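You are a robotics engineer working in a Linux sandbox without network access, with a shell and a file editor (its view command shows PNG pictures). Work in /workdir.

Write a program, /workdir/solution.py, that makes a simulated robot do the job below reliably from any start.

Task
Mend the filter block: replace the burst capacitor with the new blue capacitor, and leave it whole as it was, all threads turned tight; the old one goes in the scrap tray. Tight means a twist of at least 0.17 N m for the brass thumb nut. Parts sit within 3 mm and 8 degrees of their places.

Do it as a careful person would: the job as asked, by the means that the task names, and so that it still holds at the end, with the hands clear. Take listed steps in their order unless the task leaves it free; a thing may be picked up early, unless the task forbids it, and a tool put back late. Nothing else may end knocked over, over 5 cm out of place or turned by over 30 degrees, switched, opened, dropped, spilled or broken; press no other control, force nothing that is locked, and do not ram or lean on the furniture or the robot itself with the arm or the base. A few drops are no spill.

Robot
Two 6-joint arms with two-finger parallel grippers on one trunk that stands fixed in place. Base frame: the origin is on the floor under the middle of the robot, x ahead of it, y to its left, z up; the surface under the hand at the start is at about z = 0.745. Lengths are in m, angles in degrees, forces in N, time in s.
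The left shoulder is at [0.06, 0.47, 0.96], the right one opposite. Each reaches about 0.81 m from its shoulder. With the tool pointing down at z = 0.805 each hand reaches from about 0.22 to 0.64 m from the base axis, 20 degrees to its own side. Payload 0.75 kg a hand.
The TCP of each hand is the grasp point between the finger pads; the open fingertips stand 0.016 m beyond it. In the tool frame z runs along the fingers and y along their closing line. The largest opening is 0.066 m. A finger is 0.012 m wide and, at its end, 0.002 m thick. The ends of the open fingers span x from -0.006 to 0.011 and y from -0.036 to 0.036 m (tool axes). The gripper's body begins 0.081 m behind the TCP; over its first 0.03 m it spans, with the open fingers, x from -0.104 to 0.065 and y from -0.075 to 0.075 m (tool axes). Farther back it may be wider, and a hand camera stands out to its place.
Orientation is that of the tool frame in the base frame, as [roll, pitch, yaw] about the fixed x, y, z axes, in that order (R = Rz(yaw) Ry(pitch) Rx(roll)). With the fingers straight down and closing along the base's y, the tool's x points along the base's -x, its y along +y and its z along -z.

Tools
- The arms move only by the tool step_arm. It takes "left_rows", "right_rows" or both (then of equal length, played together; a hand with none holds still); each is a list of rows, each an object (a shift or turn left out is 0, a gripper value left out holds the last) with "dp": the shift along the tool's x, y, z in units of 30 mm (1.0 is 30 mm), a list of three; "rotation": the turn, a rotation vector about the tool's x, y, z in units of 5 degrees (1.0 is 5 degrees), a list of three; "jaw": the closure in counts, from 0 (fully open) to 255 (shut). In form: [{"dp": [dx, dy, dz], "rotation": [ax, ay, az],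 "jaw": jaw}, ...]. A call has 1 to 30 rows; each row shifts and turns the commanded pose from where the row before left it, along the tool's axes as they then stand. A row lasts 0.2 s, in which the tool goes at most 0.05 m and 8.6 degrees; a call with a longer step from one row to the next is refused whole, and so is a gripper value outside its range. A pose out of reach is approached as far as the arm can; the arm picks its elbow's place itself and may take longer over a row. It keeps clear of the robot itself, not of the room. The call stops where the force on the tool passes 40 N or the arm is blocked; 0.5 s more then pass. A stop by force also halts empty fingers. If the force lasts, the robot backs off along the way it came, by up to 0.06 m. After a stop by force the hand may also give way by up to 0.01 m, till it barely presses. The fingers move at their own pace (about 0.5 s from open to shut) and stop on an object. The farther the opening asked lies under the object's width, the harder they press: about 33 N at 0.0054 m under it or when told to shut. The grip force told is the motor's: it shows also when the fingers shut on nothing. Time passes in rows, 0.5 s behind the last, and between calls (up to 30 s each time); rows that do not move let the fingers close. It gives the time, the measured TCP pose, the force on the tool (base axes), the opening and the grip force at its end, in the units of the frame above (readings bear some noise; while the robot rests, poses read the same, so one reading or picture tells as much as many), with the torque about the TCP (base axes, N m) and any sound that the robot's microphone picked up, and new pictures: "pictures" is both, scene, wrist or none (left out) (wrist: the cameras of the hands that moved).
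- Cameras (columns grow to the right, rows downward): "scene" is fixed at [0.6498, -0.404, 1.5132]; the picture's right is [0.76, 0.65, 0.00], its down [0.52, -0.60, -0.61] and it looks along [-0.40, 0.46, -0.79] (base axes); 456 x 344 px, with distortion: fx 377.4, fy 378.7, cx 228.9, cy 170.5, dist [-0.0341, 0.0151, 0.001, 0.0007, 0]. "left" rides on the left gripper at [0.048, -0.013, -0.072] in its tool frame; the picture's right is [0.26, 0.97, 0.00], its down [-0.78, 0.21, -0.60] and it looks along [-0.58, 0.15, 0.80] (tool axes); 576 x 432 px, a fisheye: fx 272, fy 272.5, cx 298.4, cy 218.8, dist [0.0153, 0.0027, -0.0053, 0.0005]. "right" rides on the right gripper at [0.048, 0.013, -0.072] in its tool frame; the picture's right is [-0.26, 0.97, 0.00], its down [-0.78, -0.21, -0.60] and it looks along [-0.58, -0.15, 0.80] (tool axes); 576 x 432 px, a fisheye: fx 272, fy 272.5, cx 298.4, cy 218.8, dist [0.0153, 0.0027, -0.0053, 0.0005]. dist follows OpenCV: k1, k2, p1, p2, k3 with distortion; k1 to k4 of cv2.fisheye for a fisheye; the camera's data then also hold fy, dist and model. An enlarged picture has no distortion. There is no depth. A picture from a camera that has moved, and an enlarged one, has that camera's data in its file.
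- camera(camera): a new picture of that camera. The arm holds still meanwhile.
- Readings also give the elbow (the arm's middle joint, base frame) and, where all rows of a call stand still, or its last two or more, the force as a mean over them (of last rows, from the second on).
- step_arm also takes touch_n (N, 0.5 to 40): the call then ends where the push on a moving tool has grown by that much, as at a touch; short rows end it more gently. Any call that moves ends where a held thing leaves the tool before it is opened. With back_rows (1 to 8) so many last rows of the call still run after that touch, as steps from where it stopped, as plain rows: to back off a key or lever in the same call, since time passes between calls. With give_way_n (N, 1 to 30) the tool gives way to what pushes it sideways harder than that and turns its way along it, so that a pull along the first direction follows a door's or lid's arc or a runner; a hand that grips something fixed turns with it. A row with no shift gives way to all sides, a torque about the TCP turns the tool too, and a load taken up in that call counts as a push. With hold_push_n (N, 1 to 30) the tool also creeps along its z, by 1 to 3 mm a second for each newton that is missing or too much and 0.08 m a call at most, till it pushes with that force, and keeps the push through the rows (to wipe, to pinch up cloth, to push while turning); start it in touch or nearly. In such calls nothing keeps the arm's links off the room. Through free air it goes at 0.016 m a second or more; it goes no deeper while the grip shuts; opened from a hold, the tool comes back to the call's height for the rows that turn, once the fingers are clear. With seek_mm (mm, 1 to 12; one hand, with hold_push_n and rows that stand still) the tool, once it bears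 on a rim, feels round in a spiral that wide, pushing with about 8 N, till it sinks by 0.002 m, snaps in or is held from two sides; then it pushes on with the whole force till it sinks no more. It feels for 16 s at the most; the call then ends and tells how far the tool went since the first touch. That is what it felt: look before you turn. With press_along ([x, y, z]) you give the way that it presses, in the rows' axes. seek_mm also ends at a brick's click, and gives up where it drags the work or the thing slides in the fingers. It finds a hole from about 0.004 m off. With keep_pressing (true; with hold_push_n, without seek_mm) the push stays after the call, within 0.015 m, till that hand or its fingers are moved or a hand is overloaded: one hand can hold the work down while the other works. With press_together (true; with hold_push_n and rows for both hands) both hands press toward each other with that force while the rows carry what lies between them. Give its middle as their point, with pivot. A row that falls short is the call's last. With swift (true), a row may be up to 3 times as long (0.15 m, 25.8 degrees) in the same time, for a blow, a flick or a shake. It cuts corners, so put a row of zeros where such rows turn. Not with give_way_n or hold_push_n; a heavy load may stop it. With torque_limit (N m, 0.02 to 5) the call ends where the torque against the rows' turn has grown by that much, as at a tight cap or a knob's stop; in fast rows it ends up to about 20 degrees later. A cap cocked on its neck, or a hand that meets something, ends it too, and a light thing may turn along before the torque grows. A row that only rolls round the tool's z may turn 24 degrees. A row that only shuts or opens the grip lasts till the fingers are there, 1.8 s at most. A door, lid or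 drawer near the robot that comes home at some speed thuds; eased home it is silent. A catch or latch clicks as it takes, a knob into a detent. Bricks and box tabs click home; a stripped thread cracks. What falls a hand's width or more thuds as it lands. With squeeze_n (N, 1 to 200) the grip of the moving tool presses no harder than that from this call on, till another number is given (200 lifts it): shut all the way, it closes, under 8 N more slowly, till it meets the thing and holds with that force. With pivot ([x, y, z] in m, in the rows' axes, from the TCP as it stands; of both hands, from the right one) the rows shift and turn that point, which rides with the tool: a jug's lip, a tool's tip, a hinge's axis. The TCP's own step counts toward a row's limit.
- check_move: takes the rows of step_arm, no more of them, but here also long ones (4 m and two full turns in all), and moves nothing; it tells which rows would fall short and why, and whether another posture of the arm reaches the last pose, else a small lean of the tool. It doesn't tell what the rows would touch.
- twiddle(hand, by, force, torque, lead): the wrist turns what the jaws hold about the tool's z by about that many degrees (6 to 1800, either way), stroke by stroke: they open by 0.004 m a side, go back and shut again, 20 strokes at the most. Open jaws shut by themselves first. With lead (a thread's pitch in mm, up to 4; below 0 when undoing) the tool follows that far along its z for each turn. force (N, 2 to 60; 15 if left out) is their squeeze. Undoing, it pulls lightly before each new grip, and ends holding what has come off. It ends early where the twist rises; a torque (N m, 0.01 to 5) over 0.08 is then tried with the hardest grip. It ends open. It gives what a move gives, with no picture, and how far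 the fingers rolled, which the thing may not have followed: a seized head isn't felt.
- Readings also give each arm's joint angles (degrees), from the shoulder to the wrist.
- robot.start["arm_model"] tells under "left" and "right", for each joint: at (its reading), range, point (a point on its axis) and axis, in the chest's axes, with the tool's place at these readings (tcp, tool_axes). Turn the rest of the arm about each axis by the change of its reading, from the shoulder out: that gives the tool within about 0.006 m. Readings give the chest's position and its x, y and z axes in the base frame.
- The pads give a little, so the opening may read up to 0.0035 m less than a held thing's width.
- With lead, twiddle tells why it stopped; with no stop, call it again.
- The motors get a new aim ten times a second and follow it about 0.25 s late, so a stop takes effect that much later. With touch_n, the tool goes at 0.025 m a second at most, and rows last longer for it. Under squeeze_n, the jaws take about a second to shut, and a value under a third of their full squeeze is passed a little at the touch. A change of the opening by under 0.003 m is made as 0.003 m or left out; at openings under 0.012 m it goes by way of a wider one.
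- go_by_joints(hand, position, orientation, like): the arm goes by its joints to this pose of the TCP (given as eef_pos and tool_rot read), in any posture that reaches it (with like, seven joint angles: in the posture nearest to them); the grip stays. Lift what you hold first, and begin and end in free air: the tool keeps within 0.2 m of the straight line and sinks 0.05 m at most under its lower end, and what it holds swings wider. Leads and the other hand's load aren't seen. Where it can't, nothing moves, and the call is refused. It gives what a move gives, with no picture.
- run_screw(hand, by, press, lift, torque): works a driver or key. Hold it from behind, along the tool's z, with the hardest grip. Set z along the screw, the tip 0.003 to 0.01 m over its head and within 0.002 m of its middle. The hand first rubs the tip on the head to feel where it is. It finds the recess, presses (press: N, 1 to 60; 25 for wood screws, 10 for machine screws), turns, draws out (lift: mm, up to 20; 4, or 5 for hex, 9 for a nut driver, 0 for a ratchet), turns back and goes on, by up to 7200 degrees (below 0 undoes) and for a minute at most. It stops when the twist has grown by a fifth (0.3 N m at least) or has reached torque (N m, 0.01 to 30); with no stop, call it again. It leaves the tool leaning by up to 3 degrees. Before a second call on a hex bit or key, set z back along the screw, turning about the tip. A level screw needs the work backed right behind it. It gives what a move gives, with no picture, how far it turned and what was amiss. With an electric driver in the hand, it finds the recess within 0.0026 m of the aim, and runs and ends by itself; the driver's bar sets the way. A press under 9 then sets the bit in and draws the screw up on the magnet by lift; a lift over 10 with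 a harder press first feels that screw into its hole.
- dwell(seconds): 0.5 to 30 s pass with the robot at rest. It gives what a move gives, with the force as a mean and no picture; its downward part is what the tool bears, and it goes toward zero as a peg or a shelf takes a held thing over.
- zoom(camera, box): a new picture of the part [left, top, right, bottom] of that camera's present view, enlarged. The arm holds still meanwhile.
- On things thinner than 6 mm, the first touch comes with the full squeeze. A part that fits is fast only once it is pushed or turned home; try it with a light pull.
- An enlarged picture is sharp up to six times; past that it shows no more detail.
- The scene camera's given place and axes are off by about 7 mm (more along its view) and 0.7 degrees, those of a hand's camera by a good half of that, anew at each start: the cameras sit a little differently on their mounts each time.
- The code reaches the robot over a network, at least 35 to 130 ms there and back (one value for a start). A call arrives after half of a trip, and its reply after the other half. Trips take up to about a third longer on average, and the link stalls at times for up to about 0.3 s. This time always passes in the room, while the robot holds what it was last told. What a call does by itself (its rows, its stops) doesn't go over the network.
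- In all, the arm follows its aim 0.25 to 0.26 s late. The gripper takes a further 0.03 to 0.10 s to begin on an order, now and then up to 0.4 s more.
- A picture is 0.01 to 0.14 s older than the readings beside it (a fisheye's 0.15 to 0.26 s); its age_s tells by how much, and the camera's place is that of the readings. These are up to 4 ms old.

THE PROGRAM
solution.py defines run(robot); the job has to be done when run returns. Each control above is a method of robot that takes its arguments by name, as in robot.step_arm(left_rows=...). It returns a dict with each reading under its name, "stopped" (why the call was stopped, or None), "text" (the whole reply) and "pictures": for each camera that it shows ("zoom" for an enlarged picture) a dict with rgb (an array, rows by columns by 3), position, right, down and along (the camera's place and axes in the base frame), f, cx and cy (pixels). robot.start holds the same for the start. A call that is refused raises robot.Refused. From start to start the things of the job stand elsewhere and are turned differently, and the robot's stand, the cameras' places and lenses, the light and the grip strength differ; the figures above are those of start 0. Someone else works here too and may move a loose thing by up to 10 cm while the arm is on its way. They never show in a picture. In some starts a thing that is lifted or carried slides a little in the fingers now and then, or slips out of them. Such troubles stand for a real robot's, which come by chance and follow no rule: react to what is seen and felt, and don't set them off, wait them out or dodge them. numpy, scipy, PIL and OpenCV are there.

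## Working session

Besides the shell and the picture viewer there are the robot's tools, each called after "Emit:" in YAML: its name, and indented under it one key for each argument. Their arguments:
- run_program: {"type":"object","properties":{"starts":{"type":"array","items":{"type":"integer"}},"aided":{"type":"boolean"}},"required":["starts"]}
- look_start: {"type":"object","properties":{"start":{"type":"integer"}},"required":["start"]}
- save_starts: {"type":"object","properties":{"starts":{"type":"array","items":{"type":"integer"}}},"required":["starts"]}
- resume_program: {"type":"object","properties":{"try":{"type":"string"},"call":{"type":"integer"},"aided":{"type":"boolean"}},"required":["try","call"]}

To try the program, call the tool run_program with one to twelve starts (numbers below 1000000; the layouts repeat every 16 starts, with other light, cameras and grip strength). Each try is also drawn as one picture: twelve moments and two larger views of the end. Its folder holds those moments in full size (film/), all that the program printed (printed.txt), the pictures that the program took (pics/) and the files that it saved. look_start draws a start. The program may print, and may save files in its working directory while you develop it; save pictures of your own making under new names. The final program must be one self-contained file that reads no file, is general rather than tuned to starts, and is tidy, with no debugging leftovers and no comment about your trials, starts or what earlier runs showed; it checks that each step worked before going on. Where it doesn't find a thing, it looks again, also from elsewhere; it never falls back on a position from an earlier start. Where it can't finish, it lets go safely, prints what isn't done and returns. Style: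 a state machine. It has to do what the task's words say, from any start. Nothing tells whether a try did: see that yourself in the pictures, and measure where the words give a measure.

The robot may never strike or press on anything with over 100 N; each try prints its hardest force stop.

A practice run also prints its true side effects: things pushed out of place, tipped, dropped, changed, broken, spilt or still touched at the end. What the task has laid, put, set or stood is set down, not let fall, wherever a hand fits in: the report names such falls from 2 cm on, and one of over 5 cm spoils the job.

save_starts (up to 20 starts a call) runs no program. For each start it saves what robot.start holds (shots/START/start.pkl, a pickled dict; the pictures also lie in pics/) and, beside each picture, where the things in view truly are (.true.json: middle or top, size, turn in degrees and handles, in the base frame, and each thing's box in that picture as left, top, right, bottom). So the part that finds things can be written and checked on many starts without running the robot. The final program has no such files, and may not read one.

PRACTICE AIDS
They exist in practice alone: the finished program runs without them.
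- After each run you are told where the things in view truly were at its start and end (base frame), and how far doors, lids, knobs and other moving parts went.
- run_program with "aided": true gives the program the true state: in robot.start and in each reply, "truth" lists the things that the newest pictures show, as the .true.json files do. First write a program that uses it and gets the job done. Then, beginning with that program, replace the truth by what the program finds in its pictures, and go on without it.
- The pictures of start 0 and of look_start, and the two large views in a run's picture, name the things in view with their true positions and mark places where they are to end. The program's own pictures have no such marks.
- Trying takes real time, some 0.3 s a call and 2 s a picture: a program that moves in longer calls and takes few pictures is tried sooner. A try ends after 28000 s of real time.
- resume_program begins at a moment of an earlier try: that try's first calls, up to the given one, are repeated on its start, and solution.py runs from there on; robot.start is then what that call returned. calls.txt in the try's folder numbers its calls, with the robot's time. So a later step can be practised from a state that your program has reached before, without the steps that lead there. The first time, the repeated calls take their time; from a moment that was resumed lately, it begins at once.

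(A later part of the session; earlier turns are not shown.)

Emit:
run_program:
  starts: [1,4,9,13]
  aided: true

```text
start 1: the program ran to its end; ended at 315 s after 187 calls; force stops 0; side effects: none; picture: runs/016_start1/film.png
truly, at the start (base frame, m): grey filter cover middle [0.475, 0.13, 0.8], turned -90.0 degrees; blue capacitor middle [0.514, 0.366, 0.768], turned -54.0 degrees; brass thumb nut middle [0.475, 0.194, 0.823], turned -90.0 degrees; brass thumb nut middle [0.475, 0.066, 0.823], turned -90.0 degrees; scrap tray top [0.498, -0.095, 0.761], turned -90.0 degrees; scrap tray middle [0.498, -0.095, 0.769], turned -90.0 degrees; filter block middle [0.503, 0.13, 0.793], turned -90.0 degrees; filter board middle [0.488, 0.13, 0.761], turned -90.0 degrees; speaker plug middle [0.628, -0.07, 0.752], turned -177.0 degrees; blackened fuse middle [0.637, 0.315, 0.779], turned -90.0 degrees; glass fuse middle [0.637, 0.36, 0.779], turned -90.0 degrees; dummy load middle [0.708, 0.01, 0.781], turned -90.0 degrees; spare preamp valve middle [0.685, 0.345, 0.798], turned -90.0 degrees; speaker lead middle [0.674, -0.215, 0.748]; spare rectifier valve middle [0.68, 0.46, 0.815], turned -90.0 degrees; valve rack middle [0.665, 0.4, 0.756], turned -90.0 degrees
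truly, at the end (base frame, m): grey filter cover middle [0.428, 0.349, 0.775], turned -90.0 degrees; blue capacitor middle [0.474, 0.168, 0.797], turned -90.0 degrees; blue capacitor middle [0.514, 0.366, 0.768], turned -54.0 degrees; blue capacitor middle [0.474, 0.092, 0.797], turned -90.0 degrees; brass thumb nut middle [0.398, 0.157, 0.762], turned 173.0 degrees; brass thumb nut middle [0.4, 0.107, 0.762], turned 173.0 degrees; burst capacitor middle [0.509, -0.106, 0.783], turned 50.0 degrees; scrap tray top [0.498, -0.095, 0.761], turned -90.0 degrees; filter block middle [0.502, 0.13, 0.793], turned -90.0 degrees; filter board middle [0.488, 0.13, 0.761], turned -90.0 degrees; glass fuse middle [0.637, 0.36, 0.779], turned -90.0 degrees; blackened fuse middle [0.637, 0.315, 0.779], turned -90.0 degrees; scrap tray middle [0.498, -0.095, 0.769], turned -90.0 degrees; valve rack middle [0.665, 0.4, 0.756], turned -90.0 degrees
truly, parts that move: test button slides from 0 (shut) to 2 (open) mm: -0 at the start, -0 to -0 on the way, -0 at the end; valve type knob turns from -50 (shut) to 100 (open) degrees: -0 at the start, -0 to -0 on the way, -0 at the end; bench outlet switch turns from -12 (shut) to 12 (open) degrees: -12 at the start, -12 to -12 on the way, -12 at the end
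[np.float32(0.38386133), np.float32(-0.2687192), np.float32(0.3732028)] [[np.float32(-0.4191079), np.float32(0.5149368)], [np.float32(0.14924234), np.float32(0.31682914)], [np.float32(-0.4140416), np.float32(0.51727253)]]
scrap_old: the burst capacitor did not come to rest where it should

start 4: the program ran to its end; ended at 268 s after 140 calls; force stops 0; side effects: none; picture: runs/016_start4/film.png
truly, at the start (base frame, m): grey filter cover middle [0.425, -0.02, 0.8], turned -90.0 degrees; blue capacitor middle [0.411, 0.216, 0.768], turned 60.0 degrees; brass thumb nut middle [0.425, 0.044, 0.823], turned -90.0 degrees; brass thumb nut middle [0.425, -0.084, 0.823], turned -90.0 degrees; scrap tray top [0.448, -0.245, 0.761], turned -90.0 degrees; filter block middle [0.453, -0.02, 0.793], turned -90.0 degrees; filter board middle [0.438, -0.02, 0.761], turned -90.0 degrees; blackened fuse middle [0.587, 0.165, 0.779], turned -90.0 degrees; scrap tray middle [0.448, -0.245, 0.769], turned -90.0 degrees; spare preamp valve middle [0.635, 0.195, 0.798], turned -90.0 degrees; spare rectifier valve middle [0.63, 0.31, 0.815], turned -90.0 degrees; valve rack middle [0.615, 0.25, 0.756], turned -90.0 degrees; spare power valve middle [0.63, 0.37, 0.817], turned -90.0 degrees; speaker plug middle [0.578, -0.22, 0.752], turned -177.0 degrees
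truly, at the end (base frame, m): grey filter cover middle [0.424, -0.022, 0.8], turned -90.0 degrees; blue capacitor middle [0.411, 0.215, 0.768], turned 60.0 degrees; brass thumb nut middle [0.396, 0.139, 0.762], turned 174.0 degrees; brass thumb nut middle [0.348, -0.179, 0.762], turned 129.0 degrees; scrap tray top [0.447, -0.246, 0.761], turned -90.0 degrees; scrap tray middle [0.447, -0.246, 0.769], turned -90.0 degrees; spare power valve middle [0.63, 0.37, 0.817], turned -90.0 degrees; spare rectifier valve middle [0.63, 0.31, 0.815], turned -90.0 degrees; glass fuse middle [0.587, 0.21, 0.779], turned -90.0 degrees; speaker plug middle [0.578, -0.22, 0.752], turned -177.0 degrees; speaker lead middle [0.624, -0.365, 0.748]; valve rack middle [0.615, 0.25, 0.756], turned -90.0 degrees; glass beaker middle [0.68, 0.455, 0.8], turned -90.0 degrees
truly, parts that move: test button slides from 0 (shut) to 2 (open) mm: -0 at the start, -0 to -0 on the way, -0 at the end; valve type knob turns from -50 (shut) to 100 (open) degrees: -0 at the start, -0 to -0 on the way, -0 at the end; bench outlet switch turns from -12 (shut) to 12 (open) degrees: -12 at the start, -12 to -12 on the way, -12 at the end
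put_aside: neither hand can take the cover where it has to go
put_aside: neither hand can take the cover where it has to go
put_aside: neither hand can take the cover where it has to go
put_aside: neither hand can take the cover where it has to go

start 9: the program ran to its end; ended at 206 s after 119 calls; force stops 0; side effects: none; picture: runs/016_start9/film.png
truly, at the start (base frame, m): grey filter cover middle [0.425, 0.18, 0.8], turned -90.0 degrees; blue capacitor middle [0.344, 0.121, 0.768], turned -176.0 degrees; brass thumb nut middle [0.425, 0.244, 0.823], turned -90.0 degrees; brass thumb nut middle [0.425, 0.116, 0.823], turned -90.0 degrees; scrap tray top [0.448, -0.045, 0.761], turned -90.0 degrees; scrap tray middle [0.448, -0.045, 0.769], turned -90.0 degrees; filter block middle [0.453, 0.18, 0.793], turned -90.0 degrees; filter board middle [0.438, 0.18, 0.761], turned -90.0 degrees; speaker plug middle [0.578, -0.02, 0.752], turned -177.0 degrees; dummy load middle [0.658, 0.06, 0.781], turned -90.0 degrees; speaker lead middle [0.624, -0.165, 0.748]; spare preamp valve middle [0.635, 0.395, 0.798], turned -90.0 degrees; amplifier cord middle [0.711, -0.178, 0.768]
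truly, at the end (base frame, m): grey filter cover middle [0.399, 0.188, 0.8], turned -93.0 degrees; blue capacitor middle [0.302, 0.132, 0.768], turned -180.0 degrees; brass thumb nut middle [0.325, 0.218, 0.762], turned 170.0 degrees; brass thumb nut middle [0.396, 0.124, 0.823], turned -101.0 degrees; scrap tray top [0.412, -0.039, 0.761], turned -93.0 degrees; filter block middle [0.427, 0.187, 0.793], turned -93.0 degrees; filter board middle [0.413, 0.187, 0.761], turned -93.0 degrees; blackened fuse middle [0.587, 0.365, 0.779], turned -90.0 degrees; spare preamp valve middle [0.635, 0.395, 0.798], turned -90.0 degrees; spare rectifier valve middle [0.63, 0.51, 0.815], turned -90.0 degrees; valve rack middle [0.615, 0.45, 0.756], turned -90.0 degrees; rectifier retainer middle [0.673, -0.488, 0.857], turned to -0.0 degrees (shut 0.0, open 14.0); fuse cap middle [0.644, -0.6, 0.896], turned -91.0 degrees; scrap tray middle [0.412, -0.039, 0.769], turned -93.0 degrees; left power valve retainer middle [0.672, -0.554, 0.857], turned to -0.0 degrees (shut 0.0, open 14.0); rectifier valve middle [0.687, -0.497, 0.833], turned -91.0 degrees
truly, parts that move: test button slides from 0 (shut) to 2 (open) mm: -0 at the start, -0 to -0 on the way, -0 at the end; valve type knob turns from -50 (shut) to 100 (open) degrees: -0 at the start, -0 to -0 on the way, -0 at the end; bench outlet switch turns from -12 (shut) to 12 (open) degrees: -12 at the start, -12 to -12 on the way, -12 at the end; rectifier retainer turns from 0 (shut) to 14 (open) degrees: -0 at the start, -0 to -0 on the way, -0 at the end; left power valve retainer turns from 0 (shut) to 14 (open) degrees: -0 at the start, -0 to -0 on the way, -0 at the end
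undo_nut: the fingers did not close on the right nut
undo_nut: the fingers did not close on the right nut
undo_nut: the fingers did not close on the right nut
undo_nut: the fingers did not close on the right nut

start 13: the program ran to its end; ended at 337 s after 199 calls; force stops 0; side effects: ht burst is still touched; picture: runs/016_start13/film.png
truly, at the start (base frame, m): grey filter cover middle [0.425, 0.03, 0.8], turned -90.0 degrees; blue capacitor middle [0.347, 0.036, 0.768], turned -103.0 degrees; brass thumb nut middle [0.425, 0.094, 0.823], turned -90.0 degrees; brass thumb nut middle [0.425, -0.034, 0.823], turned -90.0 degrees; scrap tray top [0.448, -0.195, 0.761], turned -90.0 degrees; scrap tray middle [0.448, -0.195, 0.769], turned -90.0 degrees; filter block middle [0.453, 0.03, 0.793], turned -90.0 degrees; filter board middle [0.438, 0.03, 0.761], turned -90.0 degrees; speaker plug middle [0.578, -0.17, 0.752], turned -177.0 degrees; spare preamp valve middle [0.635, 0.245, 0.798], turned -90.0 degrees; dummy load middle [0.658, -0.09, 0.781], turned -90.0 degrees; spare rectifier valve middle [0.63, 0.36, 0.815], turned -90.0 degrees; valve rack middle [0.615, 0.3, 0.756], turned -90.0 degrees
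truly, at the end (base frame, m): grey filter cover middle [0.386, 0.249, 0.775], turned -89.0 degrees; blue capacitor middle [0.424, 0.067, 0.797], turned -90.0 degrees; blue capacitor middle [0.347, 0.035, 0.768], turned -103.0 degrees; blue capacitor middle [0.424, -0.009, 0.797], turned -90.0 degrees; brass thumb nut middle [0.464, 0.255, 0.762], turned 173.0 degrees; brass thumb nut middle [0.351, -0.128, 0.762], turned 128.0 degrees; burst capacitor middle [0.289, -0.396, 0.964], turned -89.0 degrees; scrap tray top [0.449, -0.195, 0.761], turned -90.0 degrees; scrap tray middle [0.449, -0.195, 0.769], turned -90.0 degrees; glass fuse middle [0.587, 0.26, 0.779], turned -90.0 degrees; spare rectifier valve middle [0.63, 0.36, 0.815], turned -90.0 degrees; blackened fuse middle [0.587, 0.215, 0.779], turned -90.0 degrees; valve rack middle [0.615, 0.3, 0.756], turned -90.0 degrees; spare preamp valve middle [0.635, 0.245, 0.798], turned -90.0 degrees; speaker lead middle [0.624, -0.315, 0.748]; speaker plug middle [0.578, -0.17, 0.752], turned -177.0 degrees
truly, parts that move: test button slides from 0 (shut) to 2 (open) mm: -0 at the start, -0 to -0 on the way, -0 at the end; valve type knob turns from -50 (shut) to 100 (open) degrees: -0 at the start, -0 to -0 on the way, -0 at the end; bench outlet switch turns from -12 (shut) to 12 (open) degrees: -12 at the start, -12 to -12 on the way, -12 at the end
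[np.float32(0.42364076), np.float32(-0.26222017), np.float32(0.4158257)] [[np.float32(-0.44020873), np.float32(0.500006)], [np.float32(0.12698135), np.float32(0.31618568)], [np.float32(-0.4238675), np.float32(0.51391894)]]
scrap_old: the burst capacitor did not come to rest where it should
scrap_old: the burst capacitor did not come to rest where it should
scrap_old: the burst capacitor did not come to rest where it should
scrap_old: the burst capacitor did not come to rest where it should
```

```bash
cd /workdir/runs; tail -n 1 016*/trace.txt
```

```text
==> 016_start1/trace.txt <==
real 511.31014919281006 cpu 17.984622548

==> 016_start13/trace.txt <==
real 558.1134729385376 cpu 17.710255604

==> 016_start4/trace.txt <==
real 440.74375009536743 cpu 39.756717412

==> 016_start9/trace.txt <==
real 304.04835867881775 cpu 7.381336923
```

```bash
cd /workdir/runs; cut -c1-210 016_start9/trace.txt | awk 'NR<=34 || (NR>=52 && NR<=100)'
```

```text
== get_ready at call 0
  #1 t=4 r play/cross n=15  p=[-121.5 -570.2  150. ] tilt=[0.4 1.1] j=18 sp=318 F=[1.9, 1.3, -0.1] tw=-0.03 gap=66.0  
  #2 t=6 l play/cross n=8  p=[-29.1 169.9 111.1] tilt=[-0.4 -0. ] j=20 sp=384 F=[-0.2, -0.1, 1.6] tw=0.05 gap=66.0  
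    look #4 share 0.98 of 1 spread 1.61 err [-12.05   0.33   0.3    0.5    0.77   2.65]
    recognise new capacitor True share 0.54 of 12 [-81.49 -62.25 -53.78] yaw -86 lean 0.1 [([-67.0, -60.0, -50.0], -176.0, 9)]
  #5 t=9 l play/cross n=6  p=[-121.1  207.9  149.3] tilt=[ 0.5 -0.3] j=16 sp=324 F=[2.4, -1.4, 1.4] tw=0.05 gap=66.0  
  #6 t=13 r play/cross n=16  p=[ -32.  -171.2   99.9] tilt=[1.9 2.4] j=56 sp=587 F=[-2.7, -5.5, -0.9] tw=0.06 gap=66.0  
    look #8 share 0.98 of 1 spread 1.53 err [-10.7   -3.69  -2.84   0.16   3.28  -1.8 ]
    recognise scrap tray True share 0.57 of 14 [   1.39 -230.94    9.72] yaw -0 lean 0.2 [([37.0, -226.0, -49.0], -90.0, 0)]
== undo_nut at call 8
  #9 t=17 r play/cross n=16  p=[-122.3 -570.4  148.7] tilt=[0.2 0.5] j=18 sp=319 F=[3.2, 0.8, -0.1] tw=-0.04 gap=66.0  
  #10 t=19 l play/cross n=8  p=[-4.6 69.6 43.6] tilt=[-1.1  0.5] j=29 sp=433 F=[-2.5, 2.0, 0.0] tw=-0.02 gap=66.0  
  #11 t=21 l play/cross n=3  p=[ 0.1 63.5 41.7] tilt=[-0.3  0.6] j=30 sp=438 F=[-2.7, 1.9, 1.1] tw=-0.04 gap=38.1  
    look #12 share 0.97 of 1 spread 0.35 err [-13.68   1.06   0.08   0.56   0.08   2.68]
  #13 t=22 l play/reach_round n=2  p=[ 0.1 63.5 28.6] tilt=[-0.4  0.2] j=29 sp=438 F=[-2.9, 1.3, -0.3] tw=0.02 gap=38.1  
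  #14 t=23 l play/reach_round n=2  p=[-0.1 63.6 28.7] tilt=[-0.4  0.2] j=29 sp=438 F=[0.3, -1.3, -1.7] tw=0.02 gap=38.1  
    look #15 share 0.97 of 1 spread 0.31 err [-13.51   0.95  -0.     0.54   0.09   2.66]
  #16 t=24 l play/reach_round n=2  p=[ 1.9 63.5 34.1] tilt=[ 0.4 -0.1] j=29 sp=438 F=[2.7, -2.5, -1.2] tw=0.02 gap=38.1  
  #17 t=25 l play/reach_round n=2  p=[ 1.  63.9 34.2] tilt=[ 0.4 -0.1] j=29 sp=437 F=[3.6, -2.1, -1.5] tw=-0.03 gap=38.1  
  #18 t=27 l play/reach_round n=5 {'touch_n': 12} p=[-0.1 63.2 20. ] tilt=[-0.1 -0.2] j=29 sp=435 F=[-0.3, -0.3, 1.2] tw=0.02 gap=38.1  
  #19 t=29 l roll/regrip n=9  p=[-1.5 65.1 17.1] tilt=[-0.5  0.3] j=-159 sp=434 F=[-1.4, 0.6, 0.9] tw=0.03 gap=38.1  
  #20 t=30 l play/regrip n=2  p=[-0.4 63.9 17.2] tilt=[-0.2 -0.1] j=-160 sp=434 F=[-1.3, 1.5, 0.4] tw=-0.03 gap=38.1  
  #21 t=31 l grip/regrip n=1 {'squeeze_n': 30} p=[-0.4 64.  17.2] tilt=[-0.3 -0.1] j=-160 sp=434 F=[-1.7, 1.4, 0.0] tw=0.02 gap=23.5  
  #22 t=35 l roll/undo_nut n=14  p=[ 0.2 64.5 17.8] tilt=[-0.4 -0.1] j=160 sp=435 F=[-2.7, 1.8, 3.6] tw=-0.01 gap=23.5  
  #23 t=36 l grip/regrip n=1  p=[ 0.3 64.4 17.9] tilt=[-0.4 -0.1] j=160 sp=435 F=[-0.7, 0.6, -0.2] tw=-0.01 gap=38.4  
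  #24 t=40 l roll/regrip n=14  p=[ 1.1 64.1 18.4] tilt=[-0.2 -0.2] j=-159 sp=435 F=[-1.3, 0.8, -0.4] tw=0.03 gap=38.4  
  #25 t=40 l play/regrip n=2  p=[-0.1 64.1 18.5] tilt=[-0.6 -0.2] j=-160 sp=435 F=[-1.3, 0.3, -0.6] tw=0.05 gap=38.4  
  #26 t=42 l grip/regrip n=1 {'squeeze_n': 30} p=[ 0.8 63.6 18.2] tilt=[-0.3 -0.2] j=-160 sp=436 F=[0.3, 0.0, -0.1] tw=0.01 gap=22.4  
  #27 t=45 l roll/undo_nut n=14  p=[ 0.7 63.9 18.7] tilt=[-0.4 -0.2] j=159 sp=436 F=[0.3, -1.9, -0.1] tw=-0.03 gap=22.1  
  #28 t=46 l grip/regrip n=1  p=[-0.4 63.3 19. ] tilt=[-0.7 -0.3] j=159 sp=436 F=[-1.5, -0.2, -0.3] tw=0.00 gap=38.1  
  #29 t=49 l roll/regrip n=14  p=[-0.1 63.8 19.2] tilt=[-0.6 -0.2] j=-159 sp=436 F=[-0.7, 0.0, 0.2] tw=-0.02 gap=38.1  
  #30 t=50 l grip/regrip n=1 {'squeeze_n': 30} p=[ 0.2 64.  19.3] tilt=[-0.6 -0.2] j=-160 sp=436 F=[-0.4, 1.6, 0.3] tw=0.01 gap=22.1  
  #31 t=54 l roll/undo_nut n=14  p=[ 0.4 64.5 20. ] tilt=[-0.6 -0.1] j=159 sp=436 F=[-1.3, 1.2, 3.3] tw=-0.04 gap=22.1  
  #32 t=55 l grip/regrip n=1  p=[ 0.5 64.5 20.1] tilt=[-0.6 -0.1] j=160 sp=436 F=[0.1, 0.3, -1.1] tw=0.01 gap=38.1  
  #49 t=96 l play/cross n=1  p=[-0.8 64.  57.5] tilt=[ 0.  -0.8] j=160 sp=441 F=[-0.1, 0.0, -2.6] tw=-0.00 gap=22.1  
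  #50 t=102 l play/cross n=24  p=[-69.8  22.2  60. ] tilt=[1.2 0.7] j=11 sp=412 F=[1.8, -2.7, -1.1] tw=0.03 gap=22.1  
  #51 t=104 l play/cross n=7  p=[-73.3  21.9  -7.2] tilt=[ 0.9 -0.5] j=9 sp=394 F=[-0.1, -1.4, 0.7] tw=0.04 gap=22.1  
    look #52 share 0.89 of 1 spread 1.40 err [-12.28   1.83  -1.43   0.55  -0.07   2.89]
    regard #53 left nut True share 0.40 of 5 held [ 1.66  0.2  17.26] change [ 1.66  0.2  -0.74  0.1  -1.96  0.  ] place [-73.11  23.65 -25.92] [([-61.0, 22.0, -20.0], 172.0, 2), ([14.0, -65.0, 5.0], -90.0, 0)]
  #54 t=106 l play/set_down n=4  p=[-73.4  26.9 -34.4] tilt=[-2.3  1.1] j=8 sp=400 F=[-2.9, 2.3, -0.1] tw=0.01 gap=22.1  
  #55 t=108 l play/set_down n=12 {'touch_n': 4} p=[-72.6  25.9 -44.3] tilt=[-2.4  1.1] j=8 sp=402 F=[0.2, -0.8, 4.2] tw=-0.03 gap=22.1 stopped in row 7 (left hand): the force on the tool changed by as much as w
  #56 t=109 l grip/release n=1  p=[-72.9  26.  -44.3] tilt=[-2.5  1.2] j=8 sp=402 F=[0.0, 0.0, -0.2] tw=0.03 gap=38.1  
  #57 t=110 l play/release n=5  p=[-74.9  27.5 -22.9] tilt=[-2.8  1.4] j=8 sp=402 F=[-0.1, -0.3, -1.4] tw=0.00 gap=38.1  
== undo_nut at call 57
  #58 t=112 l play/cross n=3  p=[-75.4  27.9  50.9] tilt=[-2.9  1.2] j=8 sp=414 F=[-0.1, 1.0, -1.9] tw=-0.02 gap=38.1  
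  #59 t=113 l play/cross n=5  p=[  0.5 -62.9  51.5] tilt=[0.2 0.7] j=41 sp=519 F=[-3.5, 2.4, 0.5] tw=0.00 gap=38.1  
  #60 t=114 l play/cross n=3  p=[  2.2 -66.7  46. ] tilt=[ 0.5 -0.1] j=42 sp=519 F=[-0.3, 0.0, 1.3] tw=0.01 gap=38.1  
    look #61 share 0.99 of 1 spread 0.31 err [-13.81   1.48  -0.49   0.44  -0.02   2.6 ]
  #62 t=116 l play/reach_round n=2  p=[  0.3 -64.6  32.4] tilt=[0.  0.1] j=41 sp=517 F=[0.2, 0.5, 1.4] tw=0.01 gap=38.1  
    look #63 share 0.98 of 1 spread 0.29 err [-13.75   1.44  -0.8    0.48  -0.02   2.57]
  #64 t=117 l play/reach_round n=4 {'touch_n': 12} p=[ -0.8 -62.5  15.8] tilt=[-0.4 -0. ] j=41 sp=512 F=[0.3, -0.5, 4.7] tw=0.03 gap=38.1  
  #65 t=120 l roll/regrip n=9  p=[ 19.8 -53.   16.9] tilt=[ 1.6 -0.8] j=-159 sp=514 F=[13.0, -5.4, -2.0] tw=0.42 gap=38.4  
  #66 t=121 l play/regrip n=2  p=[ 15.7 -52.8  19.4] tilt=[ 0.7 -0. ] j=-157 sp=515 F=[18.9, -5.0, 0.4] tw=0.34 gap=38.1  
  #67 t=122 l play/regrip n=2  p=[ 13.  -53.2  21.2] tilt=[0.7 0.6] j=-157 sp=515 F=[22.2, -3.2, 2.7] tw=0.27 gap=38.1  
  #68 t=123 l grip/regrip n=1 {'squeeze_n': 30} p=[ -9.1 -65.4  17.6] tilt=[-1.   1.5] j=-157 sp=514 F=[13.4, -0.7, 2.7] tw=0.00 gap=0.0  
>> undo_nut: the fingers did not close on the right nut
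  #70 t=126 l play/recover n=7  p=[-39.2 -82.2  44.6] tilt=[-3.8  2.3] j=-157 sp=519 F=[-0.6, 0.5, -1.5] tw=0.00 gap=0.0  
== undo_nut at call 70
  #71 t=127 l play/cross n=1  p=[-39.6 -81.6  51.3] tilt=[-3.8  2.3] j=-157 sp=519 F=[-0.7, 0.2, -1.3] tw=-0.06 gap=0.0  
  #72 t=134 l play/cross n=30  p=[ -0.7 -65.   56.2] tilt=[-0.1  0.4] j=41 sp=522 F=[-3.3, 3.4, -0.5] tw=-0.02 gap=0.0  
  #73 t=135 l play/cross n=3  p=[  2.1 -66.6  46.3] tilt=[ 0.2 -0.4] j=42 sp=520 F=[0.6, 0.8, 0.6] tw=0.04 gap=38.1  
    look #74 share 0.34 of 5 spread inf err [-13.75   1.44  -0.8    0.48  -0.02   2.57]
  #75 t=136 l play/reach_round n=2  p=[  0.6 -64.9  33.4] tilt=[-0.3 -0. ] j=41 sp=518 F=[-0.1, -1.8, 1.4] tw=0.03 gap=38.1  
  #76 t=138 l play/reach_round n=2  p=[ -0.6 -61.7  29.4] tilt=[-0.3  0.6] j=41 sp=515 F=[1.2, -1.7, 1.4] tw=0.01 gap=38.1  
    look #77 share 0.36 of 5 spread inf err [-13.75   1.44  -0.8    0.48  -0.02   2.57]
  #78 t=139 l play/reach_round n=2  p=[ -3.3 -61.3  29.8] tilt=[-1.1  0.7] j=41 sp=515 F=[-3.6, 2.7, 0.2] tw=0.02 gap=38.1  
  #79 t=140 l play/reach_round n=2  p=[ -0.6 -64.2  32.7] tilt=[-0.6  0.1] j=41 sp=517 F=[-2.4, 3.3, -0.6] tw=0.02 gap=38.1  
  #80 t=141 l play/reach_round n=4 {'touch_n': 12} p=[  2.1 -64.5  18.6] tilt=[ 0.3 -0.2] j=41 sp=514 F=[1.6, -1.3, 1.4] tw=0.01 gap=38.1  
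  #81 t=144 l roll/regrip n=9  p=[  4.  -62.9  17.7] tilt=[ 0.4 -0.3] j=-160 sp=514 F=[1.0, -0.3, 1.3] tw=0.07 gap=38.1  
  #82 t=145 l play/regrip n=2  p=[ -2.4 -66.1  17.3] tilt=[-0.2  0.2] j=-160 sp=514 F=[-0.4, 0.6, 1.0] tw=-0.03 gap=38.1  
  #83 t=146 l play/regrip n=2  p=[ -2.5 -65.8  17.1] tilt=[-0.3  0.3] j=-160 sp=514 F=[-1.4, 0.8, 0.7] tw=-0.05 gap=38.1  
  #84 t=147 l grip/regrip n=1 {'squeeze_n': 30} p=[ -2.5 -65.4  17.2] tilt=[-0.3  0.3] j=-159 sp=514 F=[-1.0, 1.4, 0.7] tw=-0.04 gap=0.0  
>> undo_nut: the fingers did not close on the right nut
  #86 t=151 l play/recover n=8  p=[ -3.8 -63.4  48.6] tilt=[-0.8  0.7] j=-159 sp=519 F=[-1.1, 0.2, -1.8] tw=-0.09 gap=0.0  
== undo_nut at call 86
  #87 t=157 l play/cross n=29  p=[  2.5 -61.   53. ] tilt=[0.1 1. ] j=42 sp=521 F=[-3.4, 3.4, -1.1] tw=0.00 gap=0.0  
  #88 t=158 l play/cross n=3  p=[  0.8 -65.3  47. ] tilt=[ 0.6 -0.1] j=42 sp=518 F=[0.3, -0.1, 1.0] tw=-0.01 gap=38.1  
    look #89 share 0.23 of 5 spread inf err [-13.75   1.44  -0.8    0.48  -0.02   2.57]
  #90 t=160 l play/reach_round n=2  p=[ -0.2 -65.3  35.4] tilt=[ 0.4 -0.1] j=41 sp=516 F=[0.2, -1.4, 1.4] tw=0.05 gap=38.1  
  #91 t=161 l play/reach_round n=2  p=[ -1.7 -62.9  29.3] tilt=[-0.7  0.3] j=41 sp=516 F=[-1.8, 1.6, 0.1] tw=0.01 gap=38.1  
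    look #92 share 0.35 of 5 spread inf err [-13.75   1.44  -0.8    0.48  -0.02   2.57]
  #93 t=162 l play/reach_round n=2  p=[  0.1 -62.9  31.7] tilt=[-0.4  0.6] j=42 sp=517 F=[-3.4, 3.4, 0.6] tw=0.01 gap=38.1  
  #94 t=163 l play/reach_round n=2  p=[  1.  -63.6  33.2] tilt=[-0.5  0.6] j=42 sp=519 F=[-3.4, 3.2, -0.3] tw=0.00 gap=38.1  
```

```bash
cd /workdir && ls && wc -l src/*.py dev/*.py && cat src/10_geometry.py
```

```text
dev
pics
runs
shots
solution.py
src
start0
  120 src/10_geometry.py
  278 src/20_pictures.py
  183 src/30_parts.py
  247 src/40_arm.py
  262 src/50_bench.py
  171 src/60_job.py
   16 dev/core.py
   81 dev/devtail.py
   32 dev/geo.py
   13 dev/mont.py
   29 dev/t1.py
   24 dev/t10.py
   24 dev/t11.py
   27 dev/t2.py
   18 dev/t3.py
    4 dev/t4.py
   28 dev/t5.py
   20 dev/t6.py
   15 dev/t7.py
   25 dev/t8.py
   16 dev/t9.py
   91 dev/trk.py
   64 dev/xlib.py
   39 dev/xp.py
 1827 total
"""Replace the burst capacitor of the filter block and close the block again.

Lengths are in mm and angles in degrees, and places are counted from the middle of the closed
cover's top, with x toward the choke.  The motor readings are too coarse for the job, so every fine
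move is steered by fitting edge models of the parts to the pictures of the hand cameras.
"""
import itertools
import math

import cv2
import numpy as np
from scipy.ndimage import gaussian_filter1d, map_coordinates
from scipy.spatial.transform import Rotation

inv = np.linalg.inv
norm = np.linalg.norm
SAME = np.eye(4)
X, Y, UP = np.eye(3)


class Trouble(Exception):
    """A step did not work."""


# ---------------------------------------------------------------- rigid poses and solids

def pose(turn=None, place=(0, 0, 0)):
    m = np.eye(4)
    m[:3, 3] = place
    if turn is not None:
        m[:3, :3] = turn
    return m


def shift(x=0.0, y=0.0, z=0.0):
    return pose(place=(x, y, z))


def rot(vector):
    return Rotation.from_rotvec(vector, degrees=True).as_matrix()


def rotvec(matrix):
    return Rotation.from_matrix(matrix[:3, :3]).as_rotvec(degrees=True)


def spin(angle, axis=UP):
    return pose(rot(angle * axis))


def apply(m, points):
    return np.asarray(points, float) @ m[:3, :3].T + m[:3, 3]


def difference(target, now):
    """The shift and the turn, in the outer frame's axes, that lead from one pose to another."""
    return np.r_[target[:3, 3] - now[:3, 3], rotvec(target[:3, :3] @ now[:3, :3].T)]


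def displaced(m, six):
    return pose(rot(six[3:]) @ m[:3, :3], m[:3, 3] + six[:3])


def distance(a, b):
    """How far apart two poses are, as seen from above."""
    return norm(a[:2, 3] - b[:2, 3])


def from_axes(axes, place):
    u, _, v = np.linalg.svd(np.array(axes, float).T)
    return pose(u @ v, place)


def heading(m):
    return math.degrees(math.atan2(m[1, 0], m[0, 0]))


def lean(m):
    """How far the z axis of a pose is from plumb."""
    return math.degrees(math.acos(min(abs(m[2, 2]), 1.0)))


def levelled(m):
    return shift(*m[:3, 3]) @ spin(heading(m))


def wrap(angle, period=360.0):
    return (angle + period / 2) % period - period / 2


def downward(place, yaw=0.0):
    """A tool pose with the fingers down; at yaw 0 they close along y and the camera is at -x."""
    return pose(rot(yaw * UP) @ np.diag([-1.0, 1.0, -1.0]), place)


class Solid:
    """A box between two corners, with its edges rounded."""

    def __init__(self, low, high, rounding=0.0, frame=SAME):
        self.low, self.high = np.array(low, float), np.array(high, float)
        self.rounding, self.frame, self.inward = rounding, frame, inv(frame)

    def moved(self, m):
        return Solid(self.low, self.high, self.rounding, m @ self.frame)

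    def clearance(self, points):
        p = apply(self.inward, points)
        out = np.maximum(self.low - p, p - self.high) + self.rounding
        return norm(np.maximum(out, 0), axis=-1) + np.minimum(out.max(-1), 0) - self.rounding

    def hides(self, points, eye):
        """Which of the points cannot be seen from the eye."""
        p = apply(self.inward, points)
        ray = apply(self.inward, eye) - p
        ray = np.where(abs(ray) < 1e-6, 1e-6, ray)
        a, b = (self.low + self.rounding / 4 - p) / ray, (self.high - self.rounding / 4 - p) / ray
        enter, leave = np.minimum(a, b).max(1), np.maximum(a, b).min(1)
        return (leave > np.maximum(enter, 1.5 / norm(ray, axis=1))) & (enter < 1)
```

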